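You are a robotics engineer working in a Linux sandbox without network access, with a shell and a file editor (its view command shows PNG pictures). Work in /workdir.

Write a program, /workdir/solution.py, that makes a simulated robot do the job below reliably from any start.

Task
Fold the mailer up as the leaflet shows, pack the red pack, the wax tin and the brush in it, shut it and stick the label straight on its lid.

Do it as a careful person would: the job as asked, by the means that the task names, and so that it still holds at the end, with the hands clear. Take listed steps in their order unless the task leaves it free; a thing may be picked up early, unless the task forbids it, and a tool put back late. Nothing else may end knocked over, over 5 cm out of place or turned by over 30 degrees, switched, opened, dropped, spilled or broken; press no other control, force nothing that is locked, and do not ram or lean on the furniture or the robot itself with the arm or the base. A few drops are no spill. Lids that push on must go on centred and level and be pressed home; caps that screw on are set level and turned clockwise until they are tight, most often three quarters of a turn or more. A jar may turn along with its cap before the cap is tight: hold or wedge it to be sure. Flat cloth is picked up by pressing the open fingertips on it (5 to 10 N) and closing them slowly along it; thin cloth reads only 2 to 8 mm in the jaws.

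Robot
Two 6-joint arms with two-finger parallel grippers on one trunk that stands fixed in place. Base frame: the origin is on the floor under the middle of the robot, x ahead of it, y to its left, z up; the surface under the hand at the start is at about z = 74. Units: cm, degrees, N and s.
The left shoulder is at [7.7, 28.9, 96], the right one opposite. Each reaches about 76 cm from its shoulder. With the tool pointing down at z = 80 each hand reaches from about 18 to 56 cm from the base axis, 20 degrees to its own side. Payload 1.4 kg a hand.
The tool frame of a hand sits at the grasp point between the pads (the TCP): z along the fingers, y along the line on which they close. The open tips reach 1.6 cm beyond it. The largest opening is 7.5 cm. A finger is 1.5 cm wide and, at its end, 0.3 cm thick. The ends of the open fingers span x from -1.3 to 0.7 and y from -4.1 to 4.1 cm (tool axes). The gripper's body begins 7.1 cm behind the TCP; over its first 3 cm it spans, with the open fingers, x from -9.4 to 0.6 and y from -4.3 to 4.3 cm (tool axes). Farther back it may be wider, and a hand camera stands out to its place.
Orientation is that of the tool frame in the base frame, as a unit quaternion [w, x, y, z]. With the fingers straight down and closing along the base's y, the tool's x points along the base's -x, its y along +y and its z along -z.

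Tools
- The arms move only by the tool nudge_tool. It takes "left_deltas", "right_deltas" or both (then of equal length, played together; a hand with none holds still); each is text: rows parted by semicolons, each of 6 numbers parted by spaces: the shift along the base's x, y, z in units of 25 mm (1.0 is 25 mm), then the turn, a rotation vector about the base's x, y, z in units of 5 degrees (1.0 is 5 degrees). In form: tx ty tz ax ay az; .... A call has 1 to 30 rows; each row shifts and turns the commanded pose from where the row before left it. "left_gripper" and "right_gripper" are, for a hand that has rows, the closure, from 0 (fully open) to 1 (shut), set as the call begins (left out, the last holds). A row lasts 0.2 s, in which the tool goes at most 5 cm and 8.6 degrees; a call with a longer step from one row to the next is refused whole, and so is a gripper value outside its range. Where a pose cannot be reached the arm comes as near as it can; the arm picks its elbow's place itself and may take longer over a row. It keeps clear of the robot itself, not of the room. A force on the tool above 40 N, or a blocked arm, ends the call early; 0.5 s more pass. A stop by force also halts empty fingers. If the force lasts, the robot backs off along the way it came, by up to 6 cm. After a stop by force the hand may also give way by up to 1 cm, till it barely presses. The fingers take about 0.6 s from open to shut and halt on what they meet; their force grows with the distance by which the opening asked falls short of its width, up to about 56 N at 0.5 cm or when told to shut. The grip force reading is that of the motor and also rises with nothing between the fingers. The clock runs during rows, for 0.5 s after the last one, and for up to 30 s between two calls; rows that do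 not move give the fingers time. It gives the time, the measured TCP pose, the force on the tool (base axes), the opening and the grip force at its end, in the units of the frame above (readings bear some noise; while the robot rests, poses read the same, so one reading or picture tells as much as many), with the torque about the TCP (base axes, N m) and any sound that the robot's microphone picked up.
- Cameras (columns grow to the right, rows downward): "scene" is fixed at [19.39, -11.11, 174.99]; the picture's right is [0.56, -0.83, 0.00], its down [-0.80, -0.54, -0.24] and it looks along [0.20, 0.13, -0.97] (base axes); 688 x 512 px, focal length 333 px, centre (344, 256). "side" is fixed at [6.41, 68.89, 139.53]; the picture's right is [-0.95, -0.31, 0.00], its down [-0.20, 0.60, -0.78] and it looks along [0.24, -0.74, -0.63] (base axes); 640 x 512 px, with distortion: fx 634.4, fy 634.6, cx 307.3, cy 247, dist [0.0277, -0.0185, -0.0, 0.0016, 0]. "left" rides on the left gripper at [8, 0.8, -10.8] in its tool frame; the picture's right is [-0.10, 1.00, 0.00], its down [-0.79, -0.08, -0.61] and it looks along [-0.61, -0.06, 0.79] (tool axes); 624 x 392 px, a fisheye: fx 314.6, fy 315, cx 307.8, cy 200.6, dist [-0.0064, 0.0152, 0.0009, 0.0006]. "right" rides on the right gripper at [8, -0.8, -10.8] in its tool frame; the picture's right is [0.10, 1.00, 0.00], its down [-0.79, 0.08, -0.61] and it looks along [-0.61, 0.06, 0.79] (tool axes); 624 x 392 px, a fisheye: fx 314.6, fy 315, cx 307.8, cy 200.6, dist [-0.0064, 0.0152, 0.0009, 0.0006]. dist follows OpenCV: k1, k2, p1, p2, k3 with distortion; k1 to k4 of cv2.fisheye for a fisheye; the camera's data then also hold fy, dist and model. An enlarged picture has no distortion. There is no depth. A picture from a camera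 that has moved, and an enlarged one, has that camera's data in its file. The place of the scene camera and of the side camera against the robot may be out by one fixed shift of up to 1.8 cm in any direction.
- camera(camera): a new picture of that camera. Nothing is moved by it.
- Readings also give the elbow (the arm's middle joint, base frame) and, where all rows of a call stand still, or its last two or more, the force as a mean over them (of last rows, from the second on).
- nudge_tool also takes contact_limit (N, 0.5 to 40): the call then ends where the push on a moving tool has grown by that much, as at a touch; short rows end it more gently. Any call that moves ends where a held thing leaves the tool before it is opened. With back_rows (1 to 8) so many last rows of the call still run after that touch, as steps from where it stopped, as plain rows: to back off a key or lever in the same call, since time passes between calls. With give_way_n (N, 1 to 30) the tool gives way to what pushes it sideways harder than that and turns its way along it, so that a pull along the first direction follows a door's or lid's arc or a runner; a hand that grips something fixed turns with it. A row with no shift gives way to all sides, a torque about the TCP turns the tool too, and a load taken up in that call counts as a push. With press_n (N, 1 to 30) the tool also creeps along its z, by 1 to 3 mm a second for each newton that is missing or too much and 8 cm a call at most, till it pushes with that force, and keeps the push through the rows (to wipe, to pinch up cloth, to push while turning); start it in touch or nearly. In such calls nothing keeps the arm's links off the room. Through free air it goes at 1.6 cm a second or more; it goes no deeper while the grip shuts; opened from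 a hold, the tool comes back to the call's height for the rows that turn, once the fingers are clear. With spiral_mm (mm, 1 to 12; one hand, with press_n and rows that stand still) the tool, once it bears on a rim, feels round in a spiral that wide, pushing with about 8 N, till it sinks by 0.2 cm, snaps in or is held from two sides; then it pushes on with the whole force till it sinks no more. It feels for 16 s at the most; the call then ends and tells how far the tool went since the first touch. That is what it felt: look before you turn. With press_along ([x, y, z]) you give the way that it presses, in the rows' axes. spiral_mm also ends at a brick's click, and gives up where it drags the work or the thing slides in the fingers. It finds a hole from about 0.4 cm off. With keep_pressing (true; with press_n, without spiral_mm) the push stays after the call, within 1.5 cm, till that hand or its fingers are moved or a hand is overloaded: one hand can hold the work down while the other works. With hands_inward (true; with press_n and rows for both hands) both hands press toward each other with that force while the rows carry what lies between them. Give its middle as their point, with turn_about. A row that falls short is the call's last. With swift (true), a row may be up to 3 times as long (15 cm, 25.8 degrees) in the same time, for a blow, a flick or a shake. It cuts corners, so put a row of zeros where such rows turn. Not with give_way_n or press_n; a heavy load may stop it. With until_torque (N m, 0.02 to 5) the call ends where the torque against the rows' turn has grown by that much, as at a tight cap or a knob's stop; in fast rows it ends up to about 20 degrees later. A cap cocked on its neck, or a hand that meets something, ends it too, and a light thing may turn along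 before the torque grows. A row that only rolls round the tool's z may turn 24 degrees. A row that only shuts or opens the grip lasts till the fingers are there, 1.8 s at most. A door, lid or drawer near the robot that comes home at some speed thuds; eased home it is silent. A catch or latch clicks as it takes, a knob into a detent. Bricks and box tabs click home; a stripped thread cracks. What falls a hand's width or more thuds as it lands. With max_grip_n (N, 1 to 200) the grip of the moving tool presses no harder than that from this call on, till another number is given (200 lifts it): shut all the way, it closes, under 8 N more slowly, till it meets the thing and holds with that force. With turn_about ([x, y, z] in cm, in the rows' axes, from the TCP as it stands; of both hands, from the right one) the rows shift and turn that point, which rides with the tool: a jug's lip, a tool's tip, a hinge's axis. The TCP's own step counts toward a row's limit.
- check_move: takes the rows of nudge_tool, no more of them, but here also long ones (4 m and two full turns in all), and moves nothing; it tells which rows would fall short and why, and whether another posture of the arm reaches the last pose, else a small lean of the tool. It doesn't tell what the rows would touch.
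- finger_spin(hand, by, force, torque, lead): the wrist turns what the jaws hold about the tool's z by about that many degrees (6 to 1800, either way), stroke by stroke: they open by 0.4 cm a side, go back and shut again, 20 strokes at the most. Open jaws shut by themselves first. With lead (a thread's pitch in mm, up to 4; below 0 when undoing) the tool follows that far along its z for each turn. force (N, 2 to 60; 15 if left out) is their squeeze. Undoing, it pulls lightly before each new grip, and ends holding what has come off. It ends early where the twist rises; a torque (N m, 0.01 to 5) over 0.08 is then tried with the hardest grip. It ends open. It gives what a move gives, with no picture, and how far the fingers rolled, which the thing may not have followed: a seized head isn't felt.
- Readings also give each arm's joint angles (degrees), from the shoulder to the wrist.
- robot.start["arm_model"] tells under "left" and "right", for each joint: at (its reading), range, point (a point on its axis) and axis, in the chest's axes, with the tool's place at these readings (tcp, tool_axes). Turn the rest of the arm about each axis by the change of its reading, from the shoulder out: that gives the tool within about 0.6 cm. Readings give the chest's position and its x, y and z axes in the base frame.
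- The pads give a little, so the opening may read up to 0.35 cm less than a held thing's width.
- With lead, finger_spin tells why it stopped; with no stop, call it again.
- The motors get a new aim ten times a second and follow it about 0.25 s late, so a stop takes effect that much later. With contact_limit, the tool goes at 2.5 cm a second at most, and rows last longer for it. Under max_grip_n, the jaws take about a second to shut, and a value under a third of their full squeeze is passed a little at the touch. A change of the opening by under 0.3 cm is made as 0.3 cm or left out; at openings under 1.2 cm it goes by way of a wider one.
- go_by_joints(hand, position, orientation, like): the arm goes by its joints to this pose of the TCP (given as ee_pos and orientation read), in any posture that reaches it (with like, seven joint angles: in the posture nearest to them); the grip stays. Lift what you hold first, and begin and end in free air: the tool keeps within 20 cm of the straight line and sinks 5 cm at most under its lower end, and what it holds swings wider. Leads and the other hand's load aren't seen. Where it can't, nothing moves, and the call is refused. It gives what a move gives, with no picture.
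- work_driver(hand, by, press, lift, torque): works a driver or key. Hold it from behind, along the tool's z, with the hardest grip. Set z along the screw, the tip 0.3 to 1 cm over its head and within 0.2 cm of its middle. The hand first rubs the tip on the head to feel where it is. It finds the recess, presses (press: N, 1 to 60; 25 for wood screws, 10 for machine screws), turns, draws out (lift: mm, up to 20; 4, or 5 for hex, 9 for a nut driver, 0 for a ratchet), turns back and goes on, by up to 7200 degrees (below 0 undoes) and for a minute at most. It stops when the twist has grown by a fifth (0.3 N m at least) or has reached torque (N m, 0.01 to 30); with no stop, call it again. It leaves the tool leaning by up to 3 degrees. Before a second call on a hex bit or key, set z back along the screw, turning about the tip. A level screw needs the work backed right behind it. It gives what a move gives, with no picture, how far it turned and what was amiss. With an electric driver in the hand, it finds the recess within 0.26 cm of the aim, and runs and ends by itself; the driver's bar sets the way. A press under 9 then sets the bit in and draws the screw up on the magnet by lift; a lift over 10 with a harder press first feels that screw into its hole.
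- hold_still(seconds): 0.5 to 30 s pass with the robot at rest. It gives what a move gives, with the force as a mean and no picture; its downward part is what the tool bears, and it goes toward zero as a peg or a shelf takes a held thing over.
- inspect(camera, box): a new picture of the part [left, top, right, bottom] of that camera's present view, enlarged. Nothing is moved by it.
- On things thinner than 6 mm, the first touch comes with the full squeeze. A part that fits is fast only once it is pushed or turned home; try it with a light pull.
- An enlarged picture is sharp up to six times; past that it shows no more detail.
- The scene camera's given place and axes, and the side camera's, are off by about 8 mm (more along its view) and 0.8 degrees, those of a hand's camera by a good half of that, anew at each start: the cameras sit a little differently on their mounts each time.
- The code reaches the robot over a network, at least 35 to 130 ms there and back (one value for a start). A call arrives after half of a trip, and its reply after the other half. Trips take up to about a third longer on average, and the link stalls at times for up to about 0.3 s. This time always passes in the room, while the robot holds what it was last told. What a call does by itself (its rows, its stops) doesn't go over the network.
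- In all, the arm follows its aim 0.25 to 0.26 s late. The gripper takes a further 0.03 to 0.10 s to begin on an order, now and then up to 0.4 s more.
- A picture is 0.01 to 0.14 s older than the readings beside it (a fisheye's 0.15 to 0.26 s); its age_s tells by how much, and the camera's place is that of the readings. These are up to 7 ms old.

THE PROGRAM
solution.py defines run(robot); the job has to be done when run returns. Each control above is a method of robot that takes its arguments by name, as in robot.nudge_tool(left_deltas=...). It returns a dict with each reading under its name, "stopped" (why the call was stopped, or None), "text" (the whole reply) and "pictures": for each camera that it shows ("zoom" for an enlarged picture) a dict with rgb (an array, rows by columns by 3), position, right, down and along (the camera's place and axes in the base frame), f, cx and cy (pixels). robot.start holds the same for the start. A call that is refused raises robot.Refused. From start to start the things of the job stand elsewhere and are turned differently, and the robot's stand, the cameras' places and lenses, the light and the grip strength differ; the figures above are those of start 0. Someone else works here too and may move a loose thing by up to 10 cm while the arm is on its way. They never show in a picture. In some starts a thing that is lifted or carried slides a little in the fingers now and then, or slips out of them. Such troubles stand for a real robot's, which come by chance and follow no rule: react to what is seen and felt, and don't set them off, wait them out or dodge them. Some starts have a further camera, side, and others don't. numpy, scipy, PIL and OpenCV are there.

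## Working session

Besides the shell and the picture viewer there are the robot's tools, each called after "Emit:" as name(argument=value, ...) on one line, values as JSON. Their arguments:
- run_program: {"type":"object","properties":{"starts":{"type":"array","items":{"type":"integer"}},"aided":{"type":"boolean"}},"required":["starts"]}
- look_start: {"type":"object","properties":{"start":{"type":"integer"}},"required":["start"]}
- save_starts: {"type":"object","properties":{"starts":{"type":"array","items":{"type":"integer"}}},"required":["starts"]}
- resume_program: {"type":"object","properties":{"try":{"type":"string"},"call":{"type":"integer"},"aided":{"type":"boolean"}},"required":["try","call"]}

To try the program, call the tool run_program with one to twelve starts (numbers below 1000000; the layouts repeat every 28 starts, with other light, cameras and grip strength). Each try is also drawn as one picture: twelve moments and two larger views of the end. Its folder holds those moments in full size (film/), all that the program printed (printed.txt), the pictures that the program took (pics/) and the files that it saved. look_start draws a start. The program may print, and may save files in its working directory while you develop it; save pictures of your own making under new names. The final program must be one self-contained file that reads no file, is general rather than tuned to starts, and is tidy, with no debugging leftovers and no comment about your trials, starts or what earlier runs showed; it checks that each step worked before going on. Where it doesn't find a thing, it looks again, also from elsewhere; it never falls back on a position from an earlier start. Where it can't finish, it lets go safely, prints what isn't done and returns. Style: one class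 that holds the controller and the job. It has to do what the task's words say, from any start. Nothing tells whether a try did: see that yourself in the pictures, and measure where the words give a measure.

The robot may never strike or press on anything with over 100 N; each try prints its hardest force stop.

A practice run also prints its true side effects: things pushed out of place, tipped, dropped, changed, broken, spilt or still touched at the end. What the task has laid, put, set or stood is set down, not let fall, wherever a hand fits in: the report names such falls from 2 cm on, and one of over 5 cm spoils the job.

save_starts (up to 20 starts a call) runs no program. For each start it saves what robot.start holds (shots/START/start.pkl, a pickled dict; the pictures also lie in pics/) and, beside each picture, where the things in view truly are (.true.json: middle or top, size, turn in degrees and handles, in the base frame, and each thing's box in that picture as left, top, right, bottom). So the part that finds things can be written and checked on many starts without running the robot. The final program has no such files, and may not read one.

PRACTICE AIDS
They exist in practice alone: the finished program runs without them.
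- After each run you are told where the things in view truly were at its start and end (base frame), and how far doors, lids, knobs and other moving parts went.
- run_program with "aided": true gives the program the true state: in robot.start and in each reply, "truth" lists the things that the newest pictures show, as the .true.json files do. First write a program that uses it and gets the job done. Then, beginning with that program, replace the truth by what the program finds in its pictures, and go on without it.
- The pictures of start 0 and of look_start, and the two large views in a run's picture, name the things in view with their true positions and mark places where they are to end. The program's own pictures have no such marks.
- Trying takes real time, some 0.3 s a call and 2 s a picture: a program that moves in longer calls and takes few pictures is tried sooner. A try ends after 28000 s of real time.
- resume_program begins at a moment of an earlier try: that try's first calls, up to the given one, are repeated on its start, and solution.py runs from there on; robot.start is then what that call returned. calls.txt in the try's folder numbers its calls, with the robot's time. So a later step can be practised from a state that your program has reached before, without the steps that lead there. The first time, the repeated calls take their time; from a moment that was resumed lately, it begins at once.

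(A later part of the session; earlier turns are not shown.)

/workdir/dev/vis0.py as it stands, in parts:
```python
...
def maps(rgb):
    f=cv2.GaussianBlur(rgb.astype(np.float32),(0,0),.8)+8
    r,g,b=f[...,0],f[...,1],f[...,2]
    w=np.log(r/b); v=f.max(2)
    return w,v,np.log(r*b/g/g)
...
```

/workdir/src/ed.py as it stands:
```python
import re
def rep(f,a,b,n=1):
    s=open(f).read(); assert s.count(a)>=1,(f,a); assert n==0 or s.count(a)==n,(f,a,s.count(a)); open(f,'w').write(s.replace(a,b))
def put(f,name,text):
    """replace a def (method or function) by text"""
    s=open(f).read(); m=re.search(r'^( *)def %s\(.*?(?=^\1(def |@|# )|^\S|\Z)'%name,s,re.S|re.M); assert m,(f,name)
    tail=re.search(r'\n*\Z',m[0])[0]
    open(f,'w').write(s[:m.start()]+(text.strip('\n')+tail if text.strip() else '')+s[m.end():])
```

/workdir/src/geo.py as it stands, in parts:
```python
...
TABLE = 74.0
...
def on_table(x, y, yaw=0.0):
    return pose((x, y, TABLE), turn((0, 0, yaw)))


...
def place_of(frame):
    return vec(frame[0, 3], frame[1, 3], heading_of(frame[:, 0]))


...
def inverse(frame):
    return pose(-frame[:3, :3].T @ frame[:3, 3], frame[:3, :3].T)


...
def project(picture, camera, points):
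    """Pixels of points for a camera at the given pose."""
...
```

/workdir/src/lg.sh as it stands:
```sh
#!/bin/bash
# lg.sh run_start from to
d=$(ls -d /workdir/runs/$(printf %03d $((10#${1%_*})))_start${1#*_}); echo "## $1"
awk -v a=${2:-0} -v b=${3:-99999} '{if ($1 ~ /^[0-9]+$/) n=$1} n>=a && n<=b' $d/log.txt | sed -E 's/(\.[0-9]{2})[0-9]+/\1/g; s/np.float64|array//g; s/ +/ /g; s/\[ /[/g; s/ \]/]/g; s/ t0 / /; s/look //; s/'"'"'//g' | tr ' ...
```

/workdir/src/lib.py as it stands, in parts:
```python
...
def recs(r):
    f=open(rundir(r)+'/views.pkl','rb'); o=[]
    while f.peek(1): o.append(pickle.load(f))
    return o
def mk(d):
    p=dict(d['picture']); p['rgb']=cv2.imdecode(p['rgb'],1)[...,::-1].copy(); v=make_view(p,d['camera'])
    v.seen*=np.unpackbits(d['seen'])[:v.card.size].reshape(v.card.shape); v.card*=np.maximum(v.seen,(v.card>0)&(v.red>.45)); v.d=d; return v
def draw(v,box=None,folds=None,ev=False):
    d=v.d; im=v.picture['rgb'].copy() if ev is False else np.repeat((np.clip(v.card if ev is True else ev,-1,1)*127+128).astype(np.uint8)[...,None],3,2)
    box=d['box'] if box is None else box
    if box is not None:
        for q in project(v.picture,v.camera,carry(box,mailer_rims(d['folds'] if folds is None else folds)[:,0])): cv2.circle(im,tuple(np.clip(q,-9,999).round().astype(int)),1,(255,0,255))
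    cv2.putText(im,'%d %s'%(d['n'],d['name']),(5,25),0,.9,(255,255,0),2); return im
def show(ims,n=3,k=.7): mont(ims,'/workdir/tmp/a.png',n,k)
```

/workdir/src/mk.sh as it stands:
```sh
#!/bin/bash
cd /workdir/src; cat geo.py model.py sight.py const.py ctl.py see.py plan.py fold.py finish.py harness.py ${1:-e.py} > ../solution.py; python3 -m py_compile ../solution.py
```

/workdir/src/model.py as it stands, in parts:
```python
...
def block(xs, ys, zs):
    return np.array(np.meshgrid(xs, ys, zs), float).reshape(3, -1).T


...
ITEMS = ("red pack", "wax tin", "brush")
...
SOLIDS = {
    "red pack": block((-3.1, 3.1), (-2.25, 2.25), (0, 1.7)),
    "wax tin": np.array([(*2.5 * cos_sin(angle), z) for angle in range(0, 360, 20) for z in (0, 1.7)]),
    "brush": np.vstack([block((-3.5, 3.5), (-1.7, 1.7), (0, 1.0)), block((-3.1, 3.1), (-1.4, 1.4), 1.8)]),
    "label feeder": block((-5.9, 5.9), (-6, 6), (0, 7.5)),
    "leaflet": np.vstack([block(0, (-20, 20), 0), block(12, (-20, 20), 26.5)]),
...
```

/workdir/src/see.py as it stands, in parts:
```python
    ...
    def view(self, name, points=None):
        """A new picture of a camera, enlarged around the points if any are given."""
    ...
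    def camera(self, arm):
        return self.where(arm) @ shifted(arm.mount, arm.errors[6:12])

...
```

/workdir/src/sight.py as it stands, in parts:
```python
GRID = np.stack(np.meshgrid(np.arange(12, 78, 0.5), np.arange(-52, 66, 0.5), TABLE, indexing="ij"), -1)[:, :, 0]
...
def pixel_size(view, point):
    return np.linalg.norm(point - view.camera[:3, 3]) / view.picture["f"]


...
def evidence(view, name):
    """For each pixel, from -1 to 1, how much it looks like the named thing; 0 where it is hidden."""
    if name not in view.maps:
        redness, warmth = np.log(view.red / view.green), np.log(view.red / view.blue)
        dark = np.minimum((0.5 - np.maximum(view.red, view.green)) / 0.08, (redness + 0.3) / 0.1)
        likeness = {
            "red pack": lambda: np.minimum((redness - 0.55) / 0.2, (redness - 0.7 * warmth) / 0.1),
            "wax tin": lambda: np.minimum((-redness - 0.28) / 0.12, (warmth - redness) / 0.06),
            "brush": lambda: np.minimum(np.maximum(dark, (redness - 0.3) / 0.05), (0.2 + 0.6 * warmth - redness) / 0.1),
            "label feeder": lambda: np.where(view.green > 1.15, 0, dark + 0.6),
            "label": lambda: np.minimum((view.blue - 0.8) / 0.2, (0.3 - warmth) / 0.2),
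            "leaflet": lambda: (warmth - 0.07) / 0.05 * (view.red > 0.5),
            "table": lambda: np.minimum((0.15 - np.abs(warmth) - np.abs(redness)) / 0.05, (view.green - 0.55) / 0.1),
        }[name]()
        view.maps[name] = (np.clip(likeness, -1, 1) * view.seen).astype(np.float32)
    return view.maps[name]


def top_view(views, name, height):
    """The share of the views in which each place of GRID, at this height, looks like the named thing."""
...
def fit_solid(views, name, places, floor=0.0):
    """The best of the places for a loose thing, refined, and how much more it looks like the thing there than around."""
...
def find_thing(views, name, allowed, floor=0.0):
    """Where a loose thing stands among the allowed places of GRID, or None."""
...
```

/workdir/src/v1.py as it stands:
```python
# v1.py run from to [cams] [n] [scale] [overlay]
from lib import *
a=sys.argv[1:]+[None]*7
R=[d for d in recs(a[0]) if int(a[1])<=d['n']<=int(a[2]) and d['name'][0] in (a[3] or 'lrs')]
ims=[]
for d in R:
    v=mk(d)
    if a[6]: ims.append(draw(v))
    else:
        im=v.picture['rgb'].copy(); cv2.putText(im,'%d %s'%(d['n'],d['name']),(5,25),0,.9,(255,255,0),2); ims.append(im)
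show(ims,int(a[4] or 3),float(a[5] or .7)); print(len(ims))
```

```bash
cd /workdir/src && for s in 8 14 20; do ./lg.sh 98_$s 86 900 | sed 's/|/\n/g' | grep -v "place\|slid" | cut -c1-160 | head -60 | tr '\n' '|'; echo; done; python3 v1.py 98_19 150 216 rs 4 0.55
```

```text
## 98_8|86 DONE survey|101 [30. -5.8 4.1] |110 nip left back ear -1.34 -2.43 -0.05 0.13|112 w -0.22|119 [30.1 -7. 1.1] LBE=14|132 [30.1 -6.9 1.1] LBE=94|142 nip right back ear -2.24 -3.63 0.00 0.17|144 w -0.35|151 [30.1 -4.9 4.1] RBE=11|166 [30.2 -4.9 5.1] RBE=93 RBE?85/93|172 [30.2 -4.9 5.1] |175 level 22.74|175 held left 0.19|178 top 0.19 0.0 [29.7 -4.8 7.1] BW=46 LBE=87|186 [29.7 -4.8 7.1] BW=15|203 [30.8 -5.8 8.1] |216 [32. -5.9 7.1] |222 [32. -5.9 7.1] |227 level 37.58|227 held left 0.19|230 top 0.19 0.0 [31.8 -5.8 8.1] BW=61|238 [31.8 -5.8 8.1] BW=23|255 [33.5 -6.3 11.1] |266 [34.6 -6.5 5.1] |272 [34.6 -6.5 5.1] |275 level 37.89|275 held left 0.22|278 top 0.19 0.0 [34.3 -6.4 7.1] BW=83|286 [34.5 -6.4 6.1] BW=34|294 held right 4.42|299 held right 4.42|316 [37.3 -7.2 11.1] |325 nip front wall -2.50 -4.25 0.07 0.17|327 w -0.23|334 [40.2 -6.7 5.1] BW=32|346 [38.5 -5.8 1.1] |352 [38.5 -5.8 1.1] |358 level 37.67|358 held left 0.22|361 top 0.19 0.0 [38.1 -5.6 2.1] BW=92|369 [38.4 -5.7 1.1] BW=40|380 nip front wall -3.44 -4.33 0.72 0.19|382 w -0.20|389 [41.9 -7. 2.1] LBE=89|398 nip front wall -3.82 -4.90 0.70 0.19|400 w -0.45|407 [44.7 -7.8 -2.9] LBE=84|419 [42.6 -7.4 -0.9] |429 nip front wall -3.44 -4.79 0.33 0.11|431 w -0.33|438 [44.8 -8.2 -5.9] |453 [42.8 -7.4 -0.9] |463 nip front wall -3.39 -4.75 0.37 0.14|465 w -0.33|472 [44.8 -8.3 -4.9] |485 [42.7 -7.5 -0.9] |494 nip front wall -3.31 -4.43 0.61 0.10|496 w -0.42|503 [44.1 -7.9 -4.9] LBE=74|
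## 98_14|90 held right 4.86|95 held right 4.86|103 held right 3.29|108 held right 3.29|126 [27.6 6.4 -6.3] |141 [28.3 5. -2.3] |150 nip left back ear -0.09 -1.99 0.01 0.23|152 w -0.23|159 [28.2 4. -2.3] LBE=13|172 [28.3 4. -3.3] LBE=94|180 nip right back ear -0.70 -1.88 -0.09 0.07|182 w -0.34|189 [28.2 5. -1.3] RBE=13|204 [28.2 5. -1.3] RBE=94|210 [28.2 5. -1.3] |216 level 23.17|216 held right 0.21|219 top 0.0 0.21 [27.8 4.9 -2.3] BW=40 RBE=88|227 [27.8 4.9 -2.3] BW=12|244 [29.9 5.2 1.7] |257 [30.6 4.8 3.7] |263 [30.6 4.8 3.7] |269 level 29.10|269 held right 0.21|272 top 0.0 0.21 [30.4 4.7 2.7] BW=60|280 [30.4 4.7 2.7] BW=22|297 [32.1 3.2 5.7] |303 [32.1 3.2 5.7] |309 level 37.74|309 held right 0.21|312 top 0.0 0.21 [31.7 3. 4.7] BW=77|320 [32. 3.1 4.7] BW=31|341 [35.9 8.3 -9.3] |354 [37.6 10.1 -10.3] |365 nip front wall -1.25 -2.97 -0.01 0.12|367 w -0.33|374 [39.5 9.9 -7.3] |389 [37.5 4.4 -0.3] |395 [37.5 4.4 -0.3] |398 level 38.74|398 held right 0.21|401 top 0.0 0.21 [37.2 4.3 -1.3] BW=92|409 [37.6 4.3 -0.3] BW=39|426 [39.4 7.1 -2.3] |436 nip front wall -2.72 -4.27 0.00 0.10|438 w -0.29|445 [42.6 7.9 0.7] FW=12|457 [41.4 7.4 0.7] |469 lever 38 5.83|476 [41.9 7.4 -0.3] FW=24|489 [42.6 6.8 -9.3] |499 lever 44 5.38|506 [44. 7.2 -11.3] BW=48 FW=40|520 [43.3 6.7 -4.3] BW=42|533 [42.1 7.2 -1.3] |544 lever 38 0.25|550 [43.7 7.2 -2.3] FW=69|559 held right 4.45|565 held right 4.45|
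## 98_20|91 held right 4.88|96 held right 4.88|104 held right 4.4|110 held right 4.4|118 held right 3.28|125 held right 3.28|144 [33.5 2. 1.1] |153 nip left back ear -1.09 -2.56 0.08 0.28|155 w -0.35|162 [33.3 0.7 -0.9] LBE=11|176 [33.3 0.6 -0.9] LBE=94 LBE?89/94|185 nip right back ear -0.51 -1.76 -0.14 -0.01|187 w -0.15|194 [33.3 1.3 -0.9] RBE=4|204 nip right back ear -1.46 -3.56 -0.14 -0.01|206 w -0.27|213 [33.7 3.5 3.1] RBE=16|226 [33.7 3.6 3.1] RBE=93|243 [40. 2.5 4.1] |253 nip front wall 0.57 -2.10 -0.09 0.10|255 w -0.16|262 [42.2 3.3 5.1] |271 nip front wall -4.13 -5.41 0.59 0.04| Trouble the right arm cannot reach [41. -3. 77.] [23. 75. 45. 84. 35. -66.] go|283 [44.4 3.9 5.1] |295 [43. 2.2 1.1] |304 nip front wall -3.71 -5.10 0.46 0.06|306 w -0.20|313 [45.5 2.9 1.1] |327 [42.9 2.1 1.1] |336 nip front wall -3.78 -5.04 0.56 0.07|338 w -0.37|345 [44.8 2.4 2.1] |358 [42.7 2. 1.1] |367 nip front wall -3.69 -4.66 0.64 0.11|369 w -0.16| Trouble right hand out of reach, approached as far as the arm can row 1 (row 1: the arm cant take that pose send|370 STOP 86.0 47.0 [insist, step, nip, jaws, move]|381 [44.8 1.2 4.1] | Trouble stopped in row 7 (right hand): the force on the tool passed its limit at 45 N (the readings are from send|395 [45.6 1.2 5.1] |408 [43.4 1.8 1.1] |419 nip front wall 0.67 -0.47 -0.18 -0.04|421 w -0.25|428 [43.1 1.7 1.1] FW=13|441 lever 38 5.84|448 [43.6 1.8 1.1] FW=23|458 lever 35 5.46|464 [44.7 1.8 1.1] FW=32|477 [42.5 2.1 1.1] |487 lever 38 0.28|493 [43.7 1.8 -0.9] FW=69|505 [42.3 2.1 1.1] |513 laid 0.0 0.0 [43.7 1.8 6.1] FW=114|519 [44. 1.7 7.1] FW=70|532 [43.5 1.8 5.1] |540 laid 0.0 0.0 [44.8 1.5 9.1] FW=114|546 [45.1 1.4 10.1] FW=70|561 [43.8 1.7 5.1] |
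30
```

View /workdir/tmp/a.png

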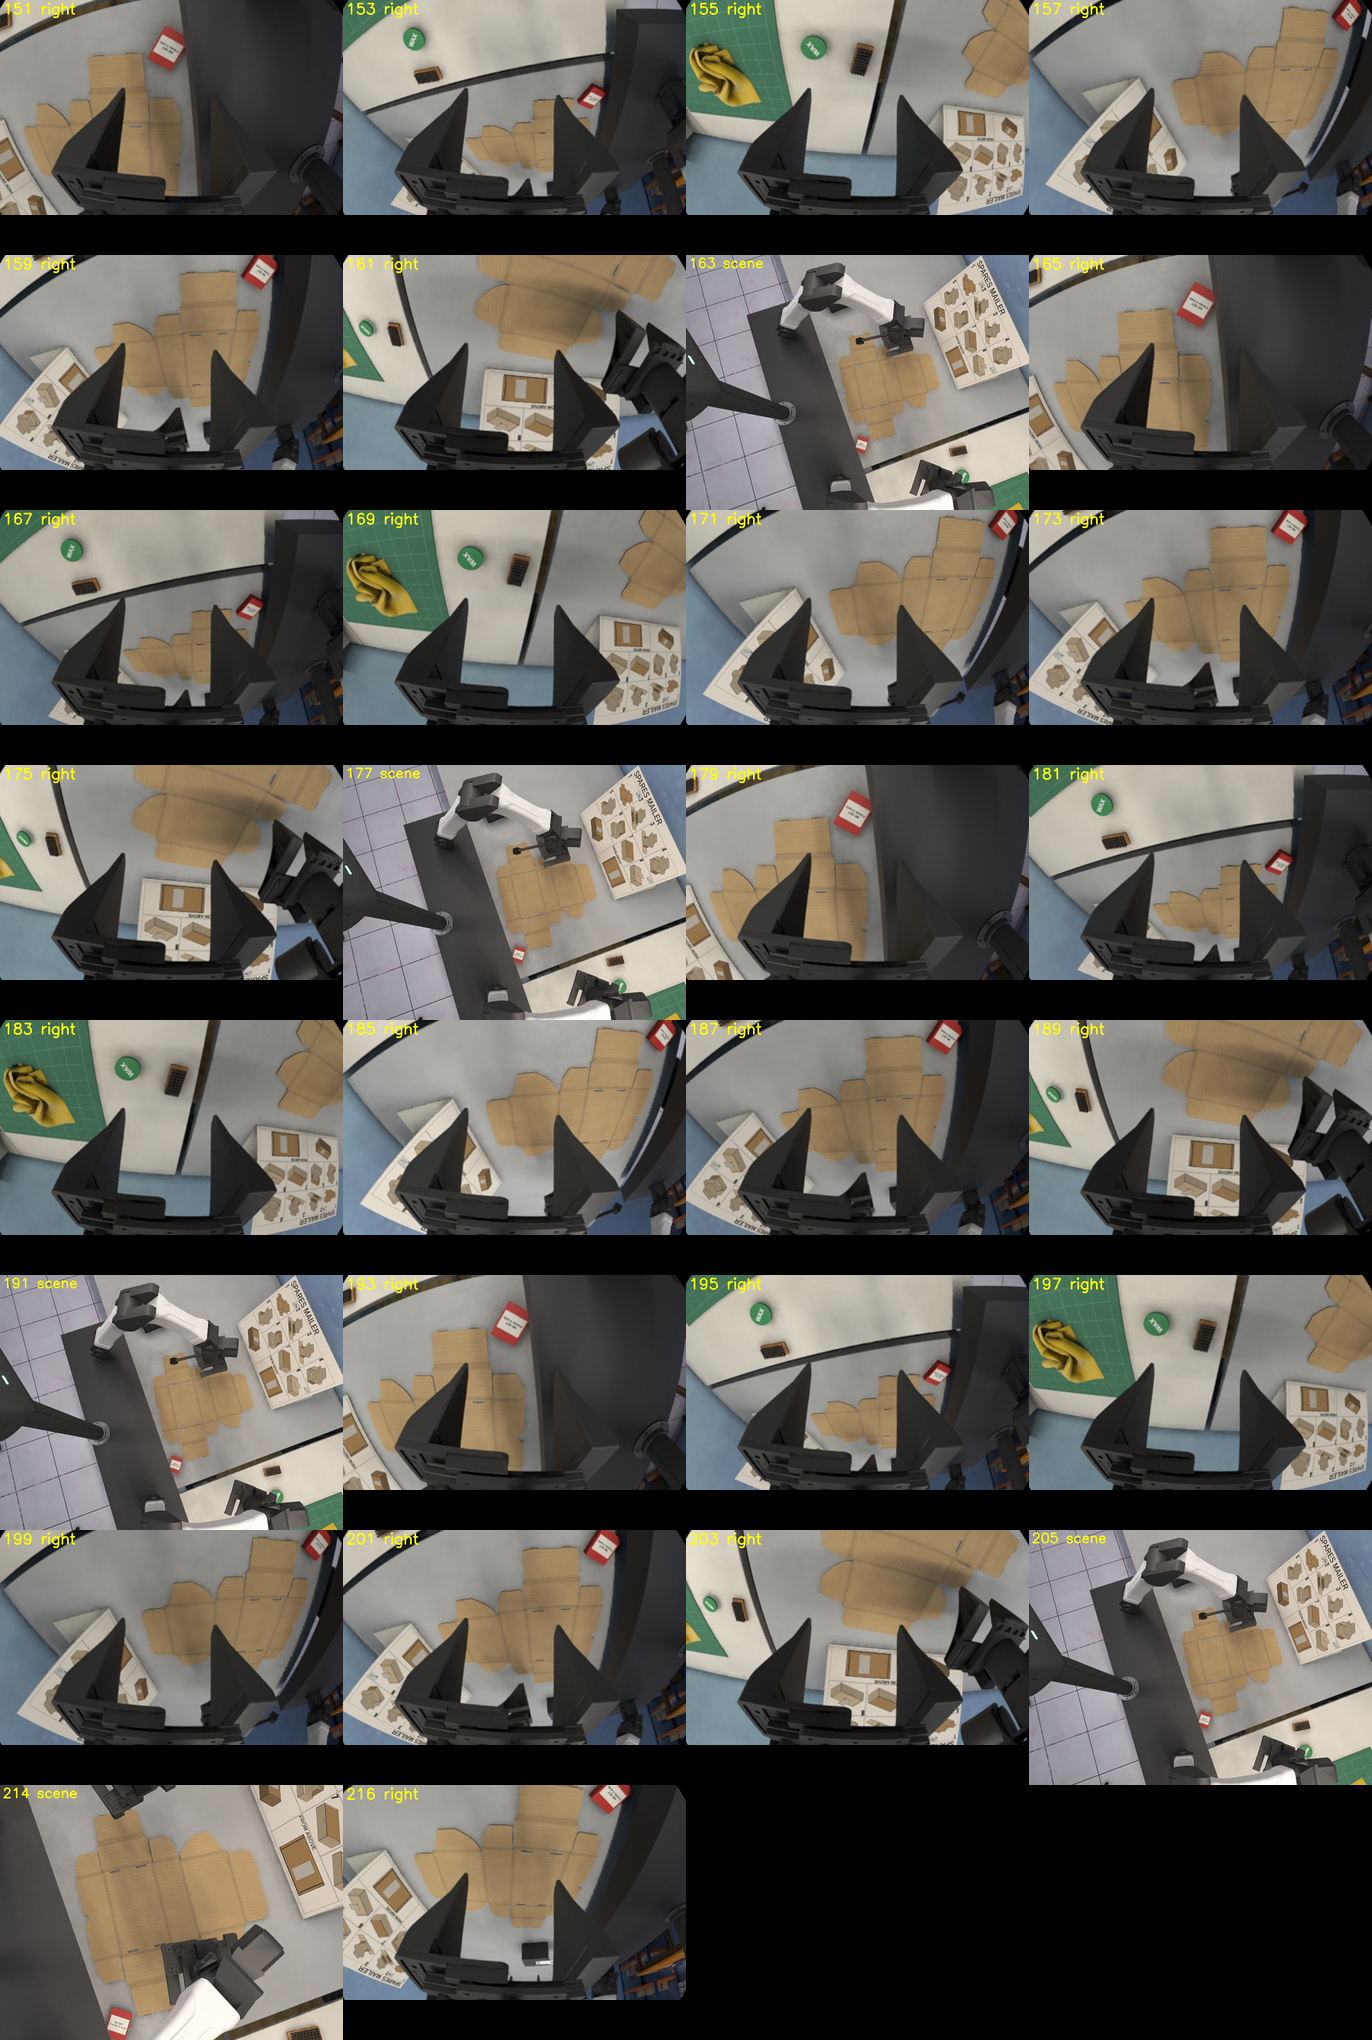

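```bash
cd /workdir/src && cat > t10.py <<'E'
from lib import *
R=recs('98_19')
for d in R:
    if 86<=d['n']<=175 and d['name']=='right':
        print(d['n'],{k:place_of(v).round(1) for k,v in d['things'].items() if k in ITEMS[:1]}, d['truth'].get('red pack',{}).get('centre'), 'red pack' in d['fresh'], d['camera'][:3,3], d['camera'][:3,2])
E
python3 t10.py
```

```text
88 {'red pack': array([ 18. , -20.8,  53.8])} [18.6, -20.8, 74.8] True [ 23.05 -27.59  95.88] [ 0.65  0.18 -0.74]
100 {'red pack': array([ 18. , -20.8,  53.8])} [18.6, -20.8, 74.8] True [ 38.42 -18.7   95.61] [ 0.62  0.3  -0.72]
129 {'red pack': array([ 18. , -20.8,  53.8])} [18.6, -20.8, 74.8] True [ 36.88 -23.47  91.78] [ 0.33  0.8  -0.5 ]
149 {'red pack': array([ 18. , -20.8,  53.8])} [18.6, -20.8, 74.8] True [ 32.83 -27.81 101.59] [ 0.09  0.78 -0.61]
151 {'red pack': array([ 18. , -20.8,  53.8])} [18.6, -20.8, 74.8] True [ 18.45 -21.91 103.86] [ 0.03  0.39 -0.92]
153 {} [18.6, -20.8, 74.8] True [ 29.16 -51.29 104.22] [ 0.21  0.71 -0.68]
155 {} [18.6, -20.8, 74.8] True [ 36.44 -38.75 104.07] [ 0.74  0.05 -0.67]
157 {} [18.6, -20.8, 74.8] True [ 45.5  -31.07 104.1 ] [ 0.2   0.71 -0.68]
159 {} [18.6, -20.8, 74.8] True [ 31.45 -31.23 104.15] [ 0.2   0.71 -0.67]
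161 {} [18.6, -20.8, 74.8] True [ 30.45  -8.73 104.1 ] [ 0.73  0.06 -0.68]
165 {'red pack': array([ 18. , -20.9,  51.2])} [18.6, -20.8, 74.8] True [ 18.34 -22.   103.77] [ 0.03  0.38 -0.92]
167 {} [18.6, -20.8, 74.8] True [ 29.45 -51.23 104.08] [ 0.21  0.7  -0.68]
169 {} [18.6, -20.8, 74.8] True [ 36.34 -38.7  104.17] [ 0.73  0.06 -0.68]
171 {} [18.6, -20.8, 74.8] True [ 45.24 -31.02 104.15] [ 0.2   0.71 -0.68]
173 {} [18.6, -20.8, 74.8] True [ 31.44 -31.13 104.14] [ 0.21  0.71 -0.68]
175 {} [18.6, -20.8, 74.8] True [ 30.31  -8.73 104.2 ] [ 0.73  0.05 -0.68]
```

```bash
cd /workdir/src && cat > t10.py <<'E'
from lib import *
R=recs('98_19')
d=[d for d in R if d['n']==151][0]; v=mk(d); name='red pack'
e=evidence(v,name); show([draw(v),draw(v,ev=e)],2,1)
found=top_view([v],name,1.4); print(found.max())
size=SOLIDS[name].max(0)
radius = np.linalg.norm(block(*[np.arange(-9, 9.1, 0.5)] * 2, 0), axis=1).reshape(37, 37)
inside, ring = radius < size[1], np.abs(radius - 1.2 * size[0] - 1.2) < 0.5
score = cv2.filter2D(found, -1, inside / inside.sum() - 1.5 * ring / ring.sum())
print(score.max(),GRID[np.unravel_index(score.argmax(),score.shape)])
f,s=fit_solid([v],name,block(18.5,-21,np.arange(-90,90,20)));print(place_of(f),s,d['truth'][name])
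E
python3 t10.py
```

```text
0.7689579710633901
0.2504205485405028 [ 19.  -19.5  74. ]
[ 18.   -20.69  51.88] 0.3975232047338608 {'name': 'red pack', 'centre': [18.6, -20.8, 74.8], 'size': [4.5, 6.2, 1.7], 'yaw': -38.0, 'tilt': 0, 'foot_top_z': [74.0, 75.7]}
```

View /workdir/tmp/a.png

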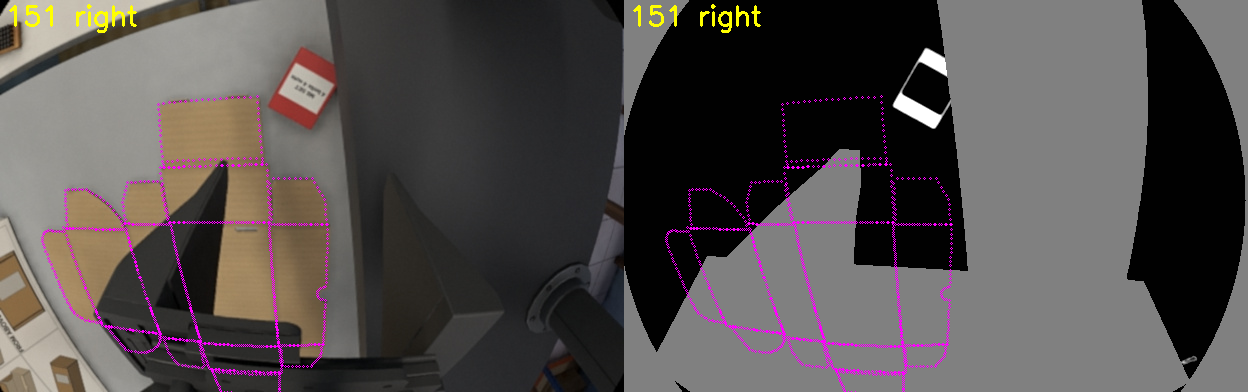

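```bash
cd /workdir/src && cat t4.py t5.py t6.py dry.py; ls ../runs | tail -40 | tr '\n' ' '; ls ../runs/*/views.pkl | wc -l; nproc
```

```text
from dry import *
s=Dry(); L,R=s.left,s.right; s.stand_by=lambda a:0
def F(**k): s.folds=dict.fromkeys(PANELS,0.); s.folds.update({n.replace('_',' '):v for n,v in k.items()})
S=dict(ears=lambda:[F(),[(s.nip(a,a.name+' back ear',(8,0),lean(a,0,10)),s.sweep_ear(a)) for a in(L,R)]],
 front=lambda:[F(front_wall=27),s.nip(R,'front wall',(0,-6.5),lean(R,90,18)),s.lever_front(R),F(front_wall=55),s.crease_front(R)],
 fears=lambda:[F(),setattr(s,'insist',lambda w,st,*a:st()),s.fold_front_ear(R),s.fold_front_ear(L)],
 square=lambda:[F(),s.square_up(L)],
 rollR=lambda:[s.travel(L,s.wall_spot(L,.5,1.1,38)),s.reset(),s.roll_side(R)],
 rollL=lambda:[s.take_side(R),s.roll_side(L)],
 lid=lambda:[s.hold_tuck(R),s.pinch_wing(L),s.hold_tuck(L),s.pinch_wing(R),s.crease_tuck(L),s.shut_lid()])
for n in sys.argv[1:]:
    ys=(18,12,6,0,-6,-12,-18); print(n,ys)
    for x in (46,42,38,34,30,26):
        o=''
        for y in ys:
            s.box=on_table(x,y); s.reset()
            try: S[n](); o+='%10s'%('%d%s%s'%(s.j3,'P' if s.gap<.7 else '',''.join('/%d'%t for t in s.tops[-1:])))
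            except Trouble as e: o+='%10s'%('x'+('L' if 'left' in str(e) else 'R'))
        print(x,o)
from dry import *
sys.path.append('/workdir/dev'); from lay import truth
FOOT={14:56,18:60,1:60,5:61,9:57,8:61,0:62,2:64,7:64,19:64,23:61,25:64,27:63}
for n in map(int,sys.argv[1:]):
    s=Dry(n); T=truth(n); fr=lambda t:on_table(*t['centre'][:2],t['yaw']+90); s.box=fr(T['mailer']); s.things={k:fr(T[k]) for k in ITEMS}; t0=time.time()
    if 'label' not in T: print(n,'no label'); continue
    s.things['label feeder']=fr(T['label'])@pose((4,0,0)); s.things['leaflet']=on_table(FOOT.get(n,69),0); o=''
    for k in ITEMS:
        g=s.choose_grasp(k,[on_table(38,-4)],(32,38)); o+='D' if g else 'V' if s.choose_grasp(k,[on_table(50,-36)],(5,14,23,42,50)) else '!'
    for st,f in(('back ears',{}),('front',{'left back ear':90,'right back ear':90,'back wall':40*(n in FOOT)}),('right side',{'front wall':80,'left front ear':90,'right front ear':90}),('left side',{'back wall':90,'right outer wall':90}),('lid',{'left outer wall':90})):
        s.folds.update(f)
        try: p=s.choose_place(st); s.box=on_table(*p); o+=' (%.0f %.0f %.0f)'%tuple(p)
        except Trouble: o+=' NONE'
    print(n,o,'%.0fs'%(time.time()-t0),flush=True)
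from dry import *
import dry
sys.path.append('/workdir/dev'); from lay import truth
fr=lambda t:on_table(*t['centre'][:2],t['yaw']+90)
print(np.allclose(label_hold(40,-15,-1),turn((0,40,0))@turn((0,0,-15))@turn((-90,0,0))@turn((0,-90,0))@np.diag([-1.,1,-1])))
def mk(n,fast):
    s=Dry(n,fast); T=truth(n);  s.box=fr(T['mailer']); s.things={k:fr(T[k]) for k in ITEMS if k in T}; s.things['label feeder']=fr(T['label'])@pose((4,0,0)); s.things['leaflet']=on_table(61,0,15); s.bare=GRID[...,0]>20; return s
if sys.argv[1]=='l':
  for n in range(28):
    s=mk(n,True); s.box=on_table(39,-3,0); s.log=lambda *a:print(n,a[1][0],*a[2:6],a[6][2],end=' | ')
    try: s.plan_label()
    except Trouble: print(n,'NONE',end=' | ')
else:
  s=mk(int(sys.argv[1]),False)
  s.view=lambda *a:None; s.scan=lambda a:[]; dry.find_thing=lambda v,n,a:s.things[n]; dry.find_label=lambda *a:np.zeros(3); dry.fit_solid=lambda v,n,p:(s.things[n],1)
  def look(*N):
    for n in N:
        if 'ear' in n or n=='front wall': s.folds[n]=min(s.folds[n]+40,90)
    if s.folds['back wall']<70: s.folds['back wall']=min(s.folds['back wall'],max(s.tops+[0])*.43 if s.tops and not N else 99)
    print(*N,place_of(s.box).round(),round(s.j3),round(s.gap,1),*np.round(s.tops),end=' | '); s.reset()
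  s.look=look; s.park(s.left); s.park(s.right)
  try:
    for f in (s.fold_up,s.pack,s.shut,s.label): f(); print(f.__name__,time.process_time())
  except Trouble as e:
    print('\n',e,[f.name for f in traceback.extract_tb(e.__traceback__)])
    for a in s.arms.values():
        ob=s.obstacles(a); T=s.aimed(a); g=hand_gaps(a.side,T,7.5,ob[:,:3])-ob[:,3]; print(a.aim.round(),T[:3,3],room(a,a.aim,7.5,ob),g.min(),ob[g.argmin()])
import sys,pickle,os; os.chdir('/workdir/tmp')
exec(open('/workdir/solution.py').read())
class Mock:
    class Refused(Exception): pass
    def __init__(s,n): s.start=pickle.load(open(f'/workdir/shots/{n}/start.pkl','rb'))
    def hold_still(s,seconds): return None
PL=block((16.5,14,11),np.arange(-42,42,1.5),(79.2,81.5,84,86.2))
class Dry(MailerJob):
    def __init__(s,n=11,fast=True):
        MailerJob.__init__(s,Mock(n)); s.fast=fast; s.reset()
    def reset(s): s.j3=0; s.gap=9; s.marg=99; s.tops=[]; s.path=[]
    def take(s,r): return r and MailerJob.take(s,r)
    def play(s,aims,push=None,grip=None,within=None,**k):
        for h,A in aims.items():
            a=s.arms[h]; a.aim=a.angles=A[-1]; a.width=max(0,(grip or {}).get(h,a.width)); a.push=(push or {}).get(h,np.zeros(3))
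            for q in A[:0:-2]:
                T=true_pose(a,q,0.); s.j3=max(s.j3,q[2]); s.gap=min(s.gap,clearance(a.side,T,a.width,PL)); s.path.append((h,T,a.width,q))
    def travel(s,a,goal,grip=None,*x,**k):
        if not s.fast: return MailerJob.travel(s,a,goal,grip,*x,**k)
        q=s.postures(a,goal)
        if q is None: raise Trouble('reach %s %s'%(a.name,goal[:3,3]))
        s.play({a.name:[a.aim,q]},grip=None if grip is None else {a.name:grip})
    def reach_of(s,*a): s.tops.append(MailerJob.reach_of(s,*a)); return s.tops[-1]
    def look(s,*a,**k): pass
    log=peek=held=look
081_start11 082_start11 083_start11 084_start11 085_start11 086_start11 087_start11 088_start11 089_start11 090_start11 091_start11 092_start1 092_start14 092_start17 092_start9 093_start1 094_start1 094_start14 094_start16 094_start17 095_start0 095_start1 095_start14 095_start18 095_start19 095_start6 096_start1 096_start14 096_start19 096_start6 097_start10 097_start19 097_start20 097_start3 098_start14 098_start19 098_start20 098_start3 098_start6 098_start8 29
2
```

```bash
cd /workdir/src && python3 - <<'E'
from ed import *
rep('sight.py','''        view.maps[name] = (np.clip(likeness, -1, 1) * view.seen).astype(np.float32)
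''','''        likeness = np.clip(likeness, -1, 1).astype(np.float32)
        if name == "red pack":
            lettering = int(4 / pixel_size(view, np.r_[view.camera[:2, 3], TABLE])) | 1
            likeness = cv2.morphologyEx(likeness, cv2.MORPH_CLOSE, cv2.getStructuringElement(cv2.MORPH_ELLIPSE, (lettering, lettering)))
        view.maps[name] = likeness * view.seen
''')
E
cat > t10.py <<'E'
from lib import *
# single close views of items: error against truth
for r in ('98_19','98_20','98_14','98_8','98_3','98_6','96_1','96_14','95_0','95_18'):
    R=recs(r); o=[]
    for i,d in enumerate(R):
        if d['name']!='right' or d['n']<86 or d['asked'] is not None or d.get('G') is None: continue
        if R[i-1]['n']==d['n']-1: continue
        for name in ITEMS:
            if name not in d['fresh'] or name not in d['things']: continue
            t=d['fresh'][name]; T=d['G']@on_table(*t['centre'][:2],t['yaw']+90)
            px=project(d['picture'],d['camera'],T[:3,3])
            if abs(px[0]-308)>70 or not 40<px[1]<200: continue
            v=mk(d); t0=time.time(); f=find_thing([v],name,np.linalg.norm(GRID-T[:3,3],axis=-1)<14)
            o.append('%s:%s'%(name[0],None if f is None else ((place_of(inverse(T)@f)+(0,0,90))%(1e9,1e9,180)*(0,0,1)-(0,0,90)+place_of(inverse(T)@f)*(1,1,0)).round(1)))
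    print(r,*o[:9])
E
python3 t10.py
```

```text
98_19 b:[ 0.2 -0.2 -5.7] w:[ 0.3 -0.  65.1] r:[-0.   0.2 -0.2] b:[ 0.2 -0.6 -1.1] r:[-0.1  0.2 -0.8] b:[ 0.1 -0.2 11.4] r:[-0.   0.2  0.4] b:[ 0.2 -0.2  7.7] r:[-0.1  0.2 -0.2]
98_20 w:[ -0.2  -0.3 -72.6] r:[-0.2 -0.   0.1] b:[-0.2  0.2 -9.1]
98_14 w:[ 0.   0.1 30.5] b:[ 0.  -0.2  0.2] b:[ 0.1 -0.2 -1.7] r:[-0.2  0.4  0.8]
98_8 r:[ 0.4 -0.3 -0.7]
98_3 b:[-0.6  0.3 -1.2]
98_6
96_1
96_14 w:[-0.  -0.1 75.6] b:[-0.1 -0.1 -1.7]
95_0 b:[ 0.1 -0.4 -1.7]
95_18 w:[  0.1  -0.4 -17.3] r:[-0.1  0.  -0.9]
```

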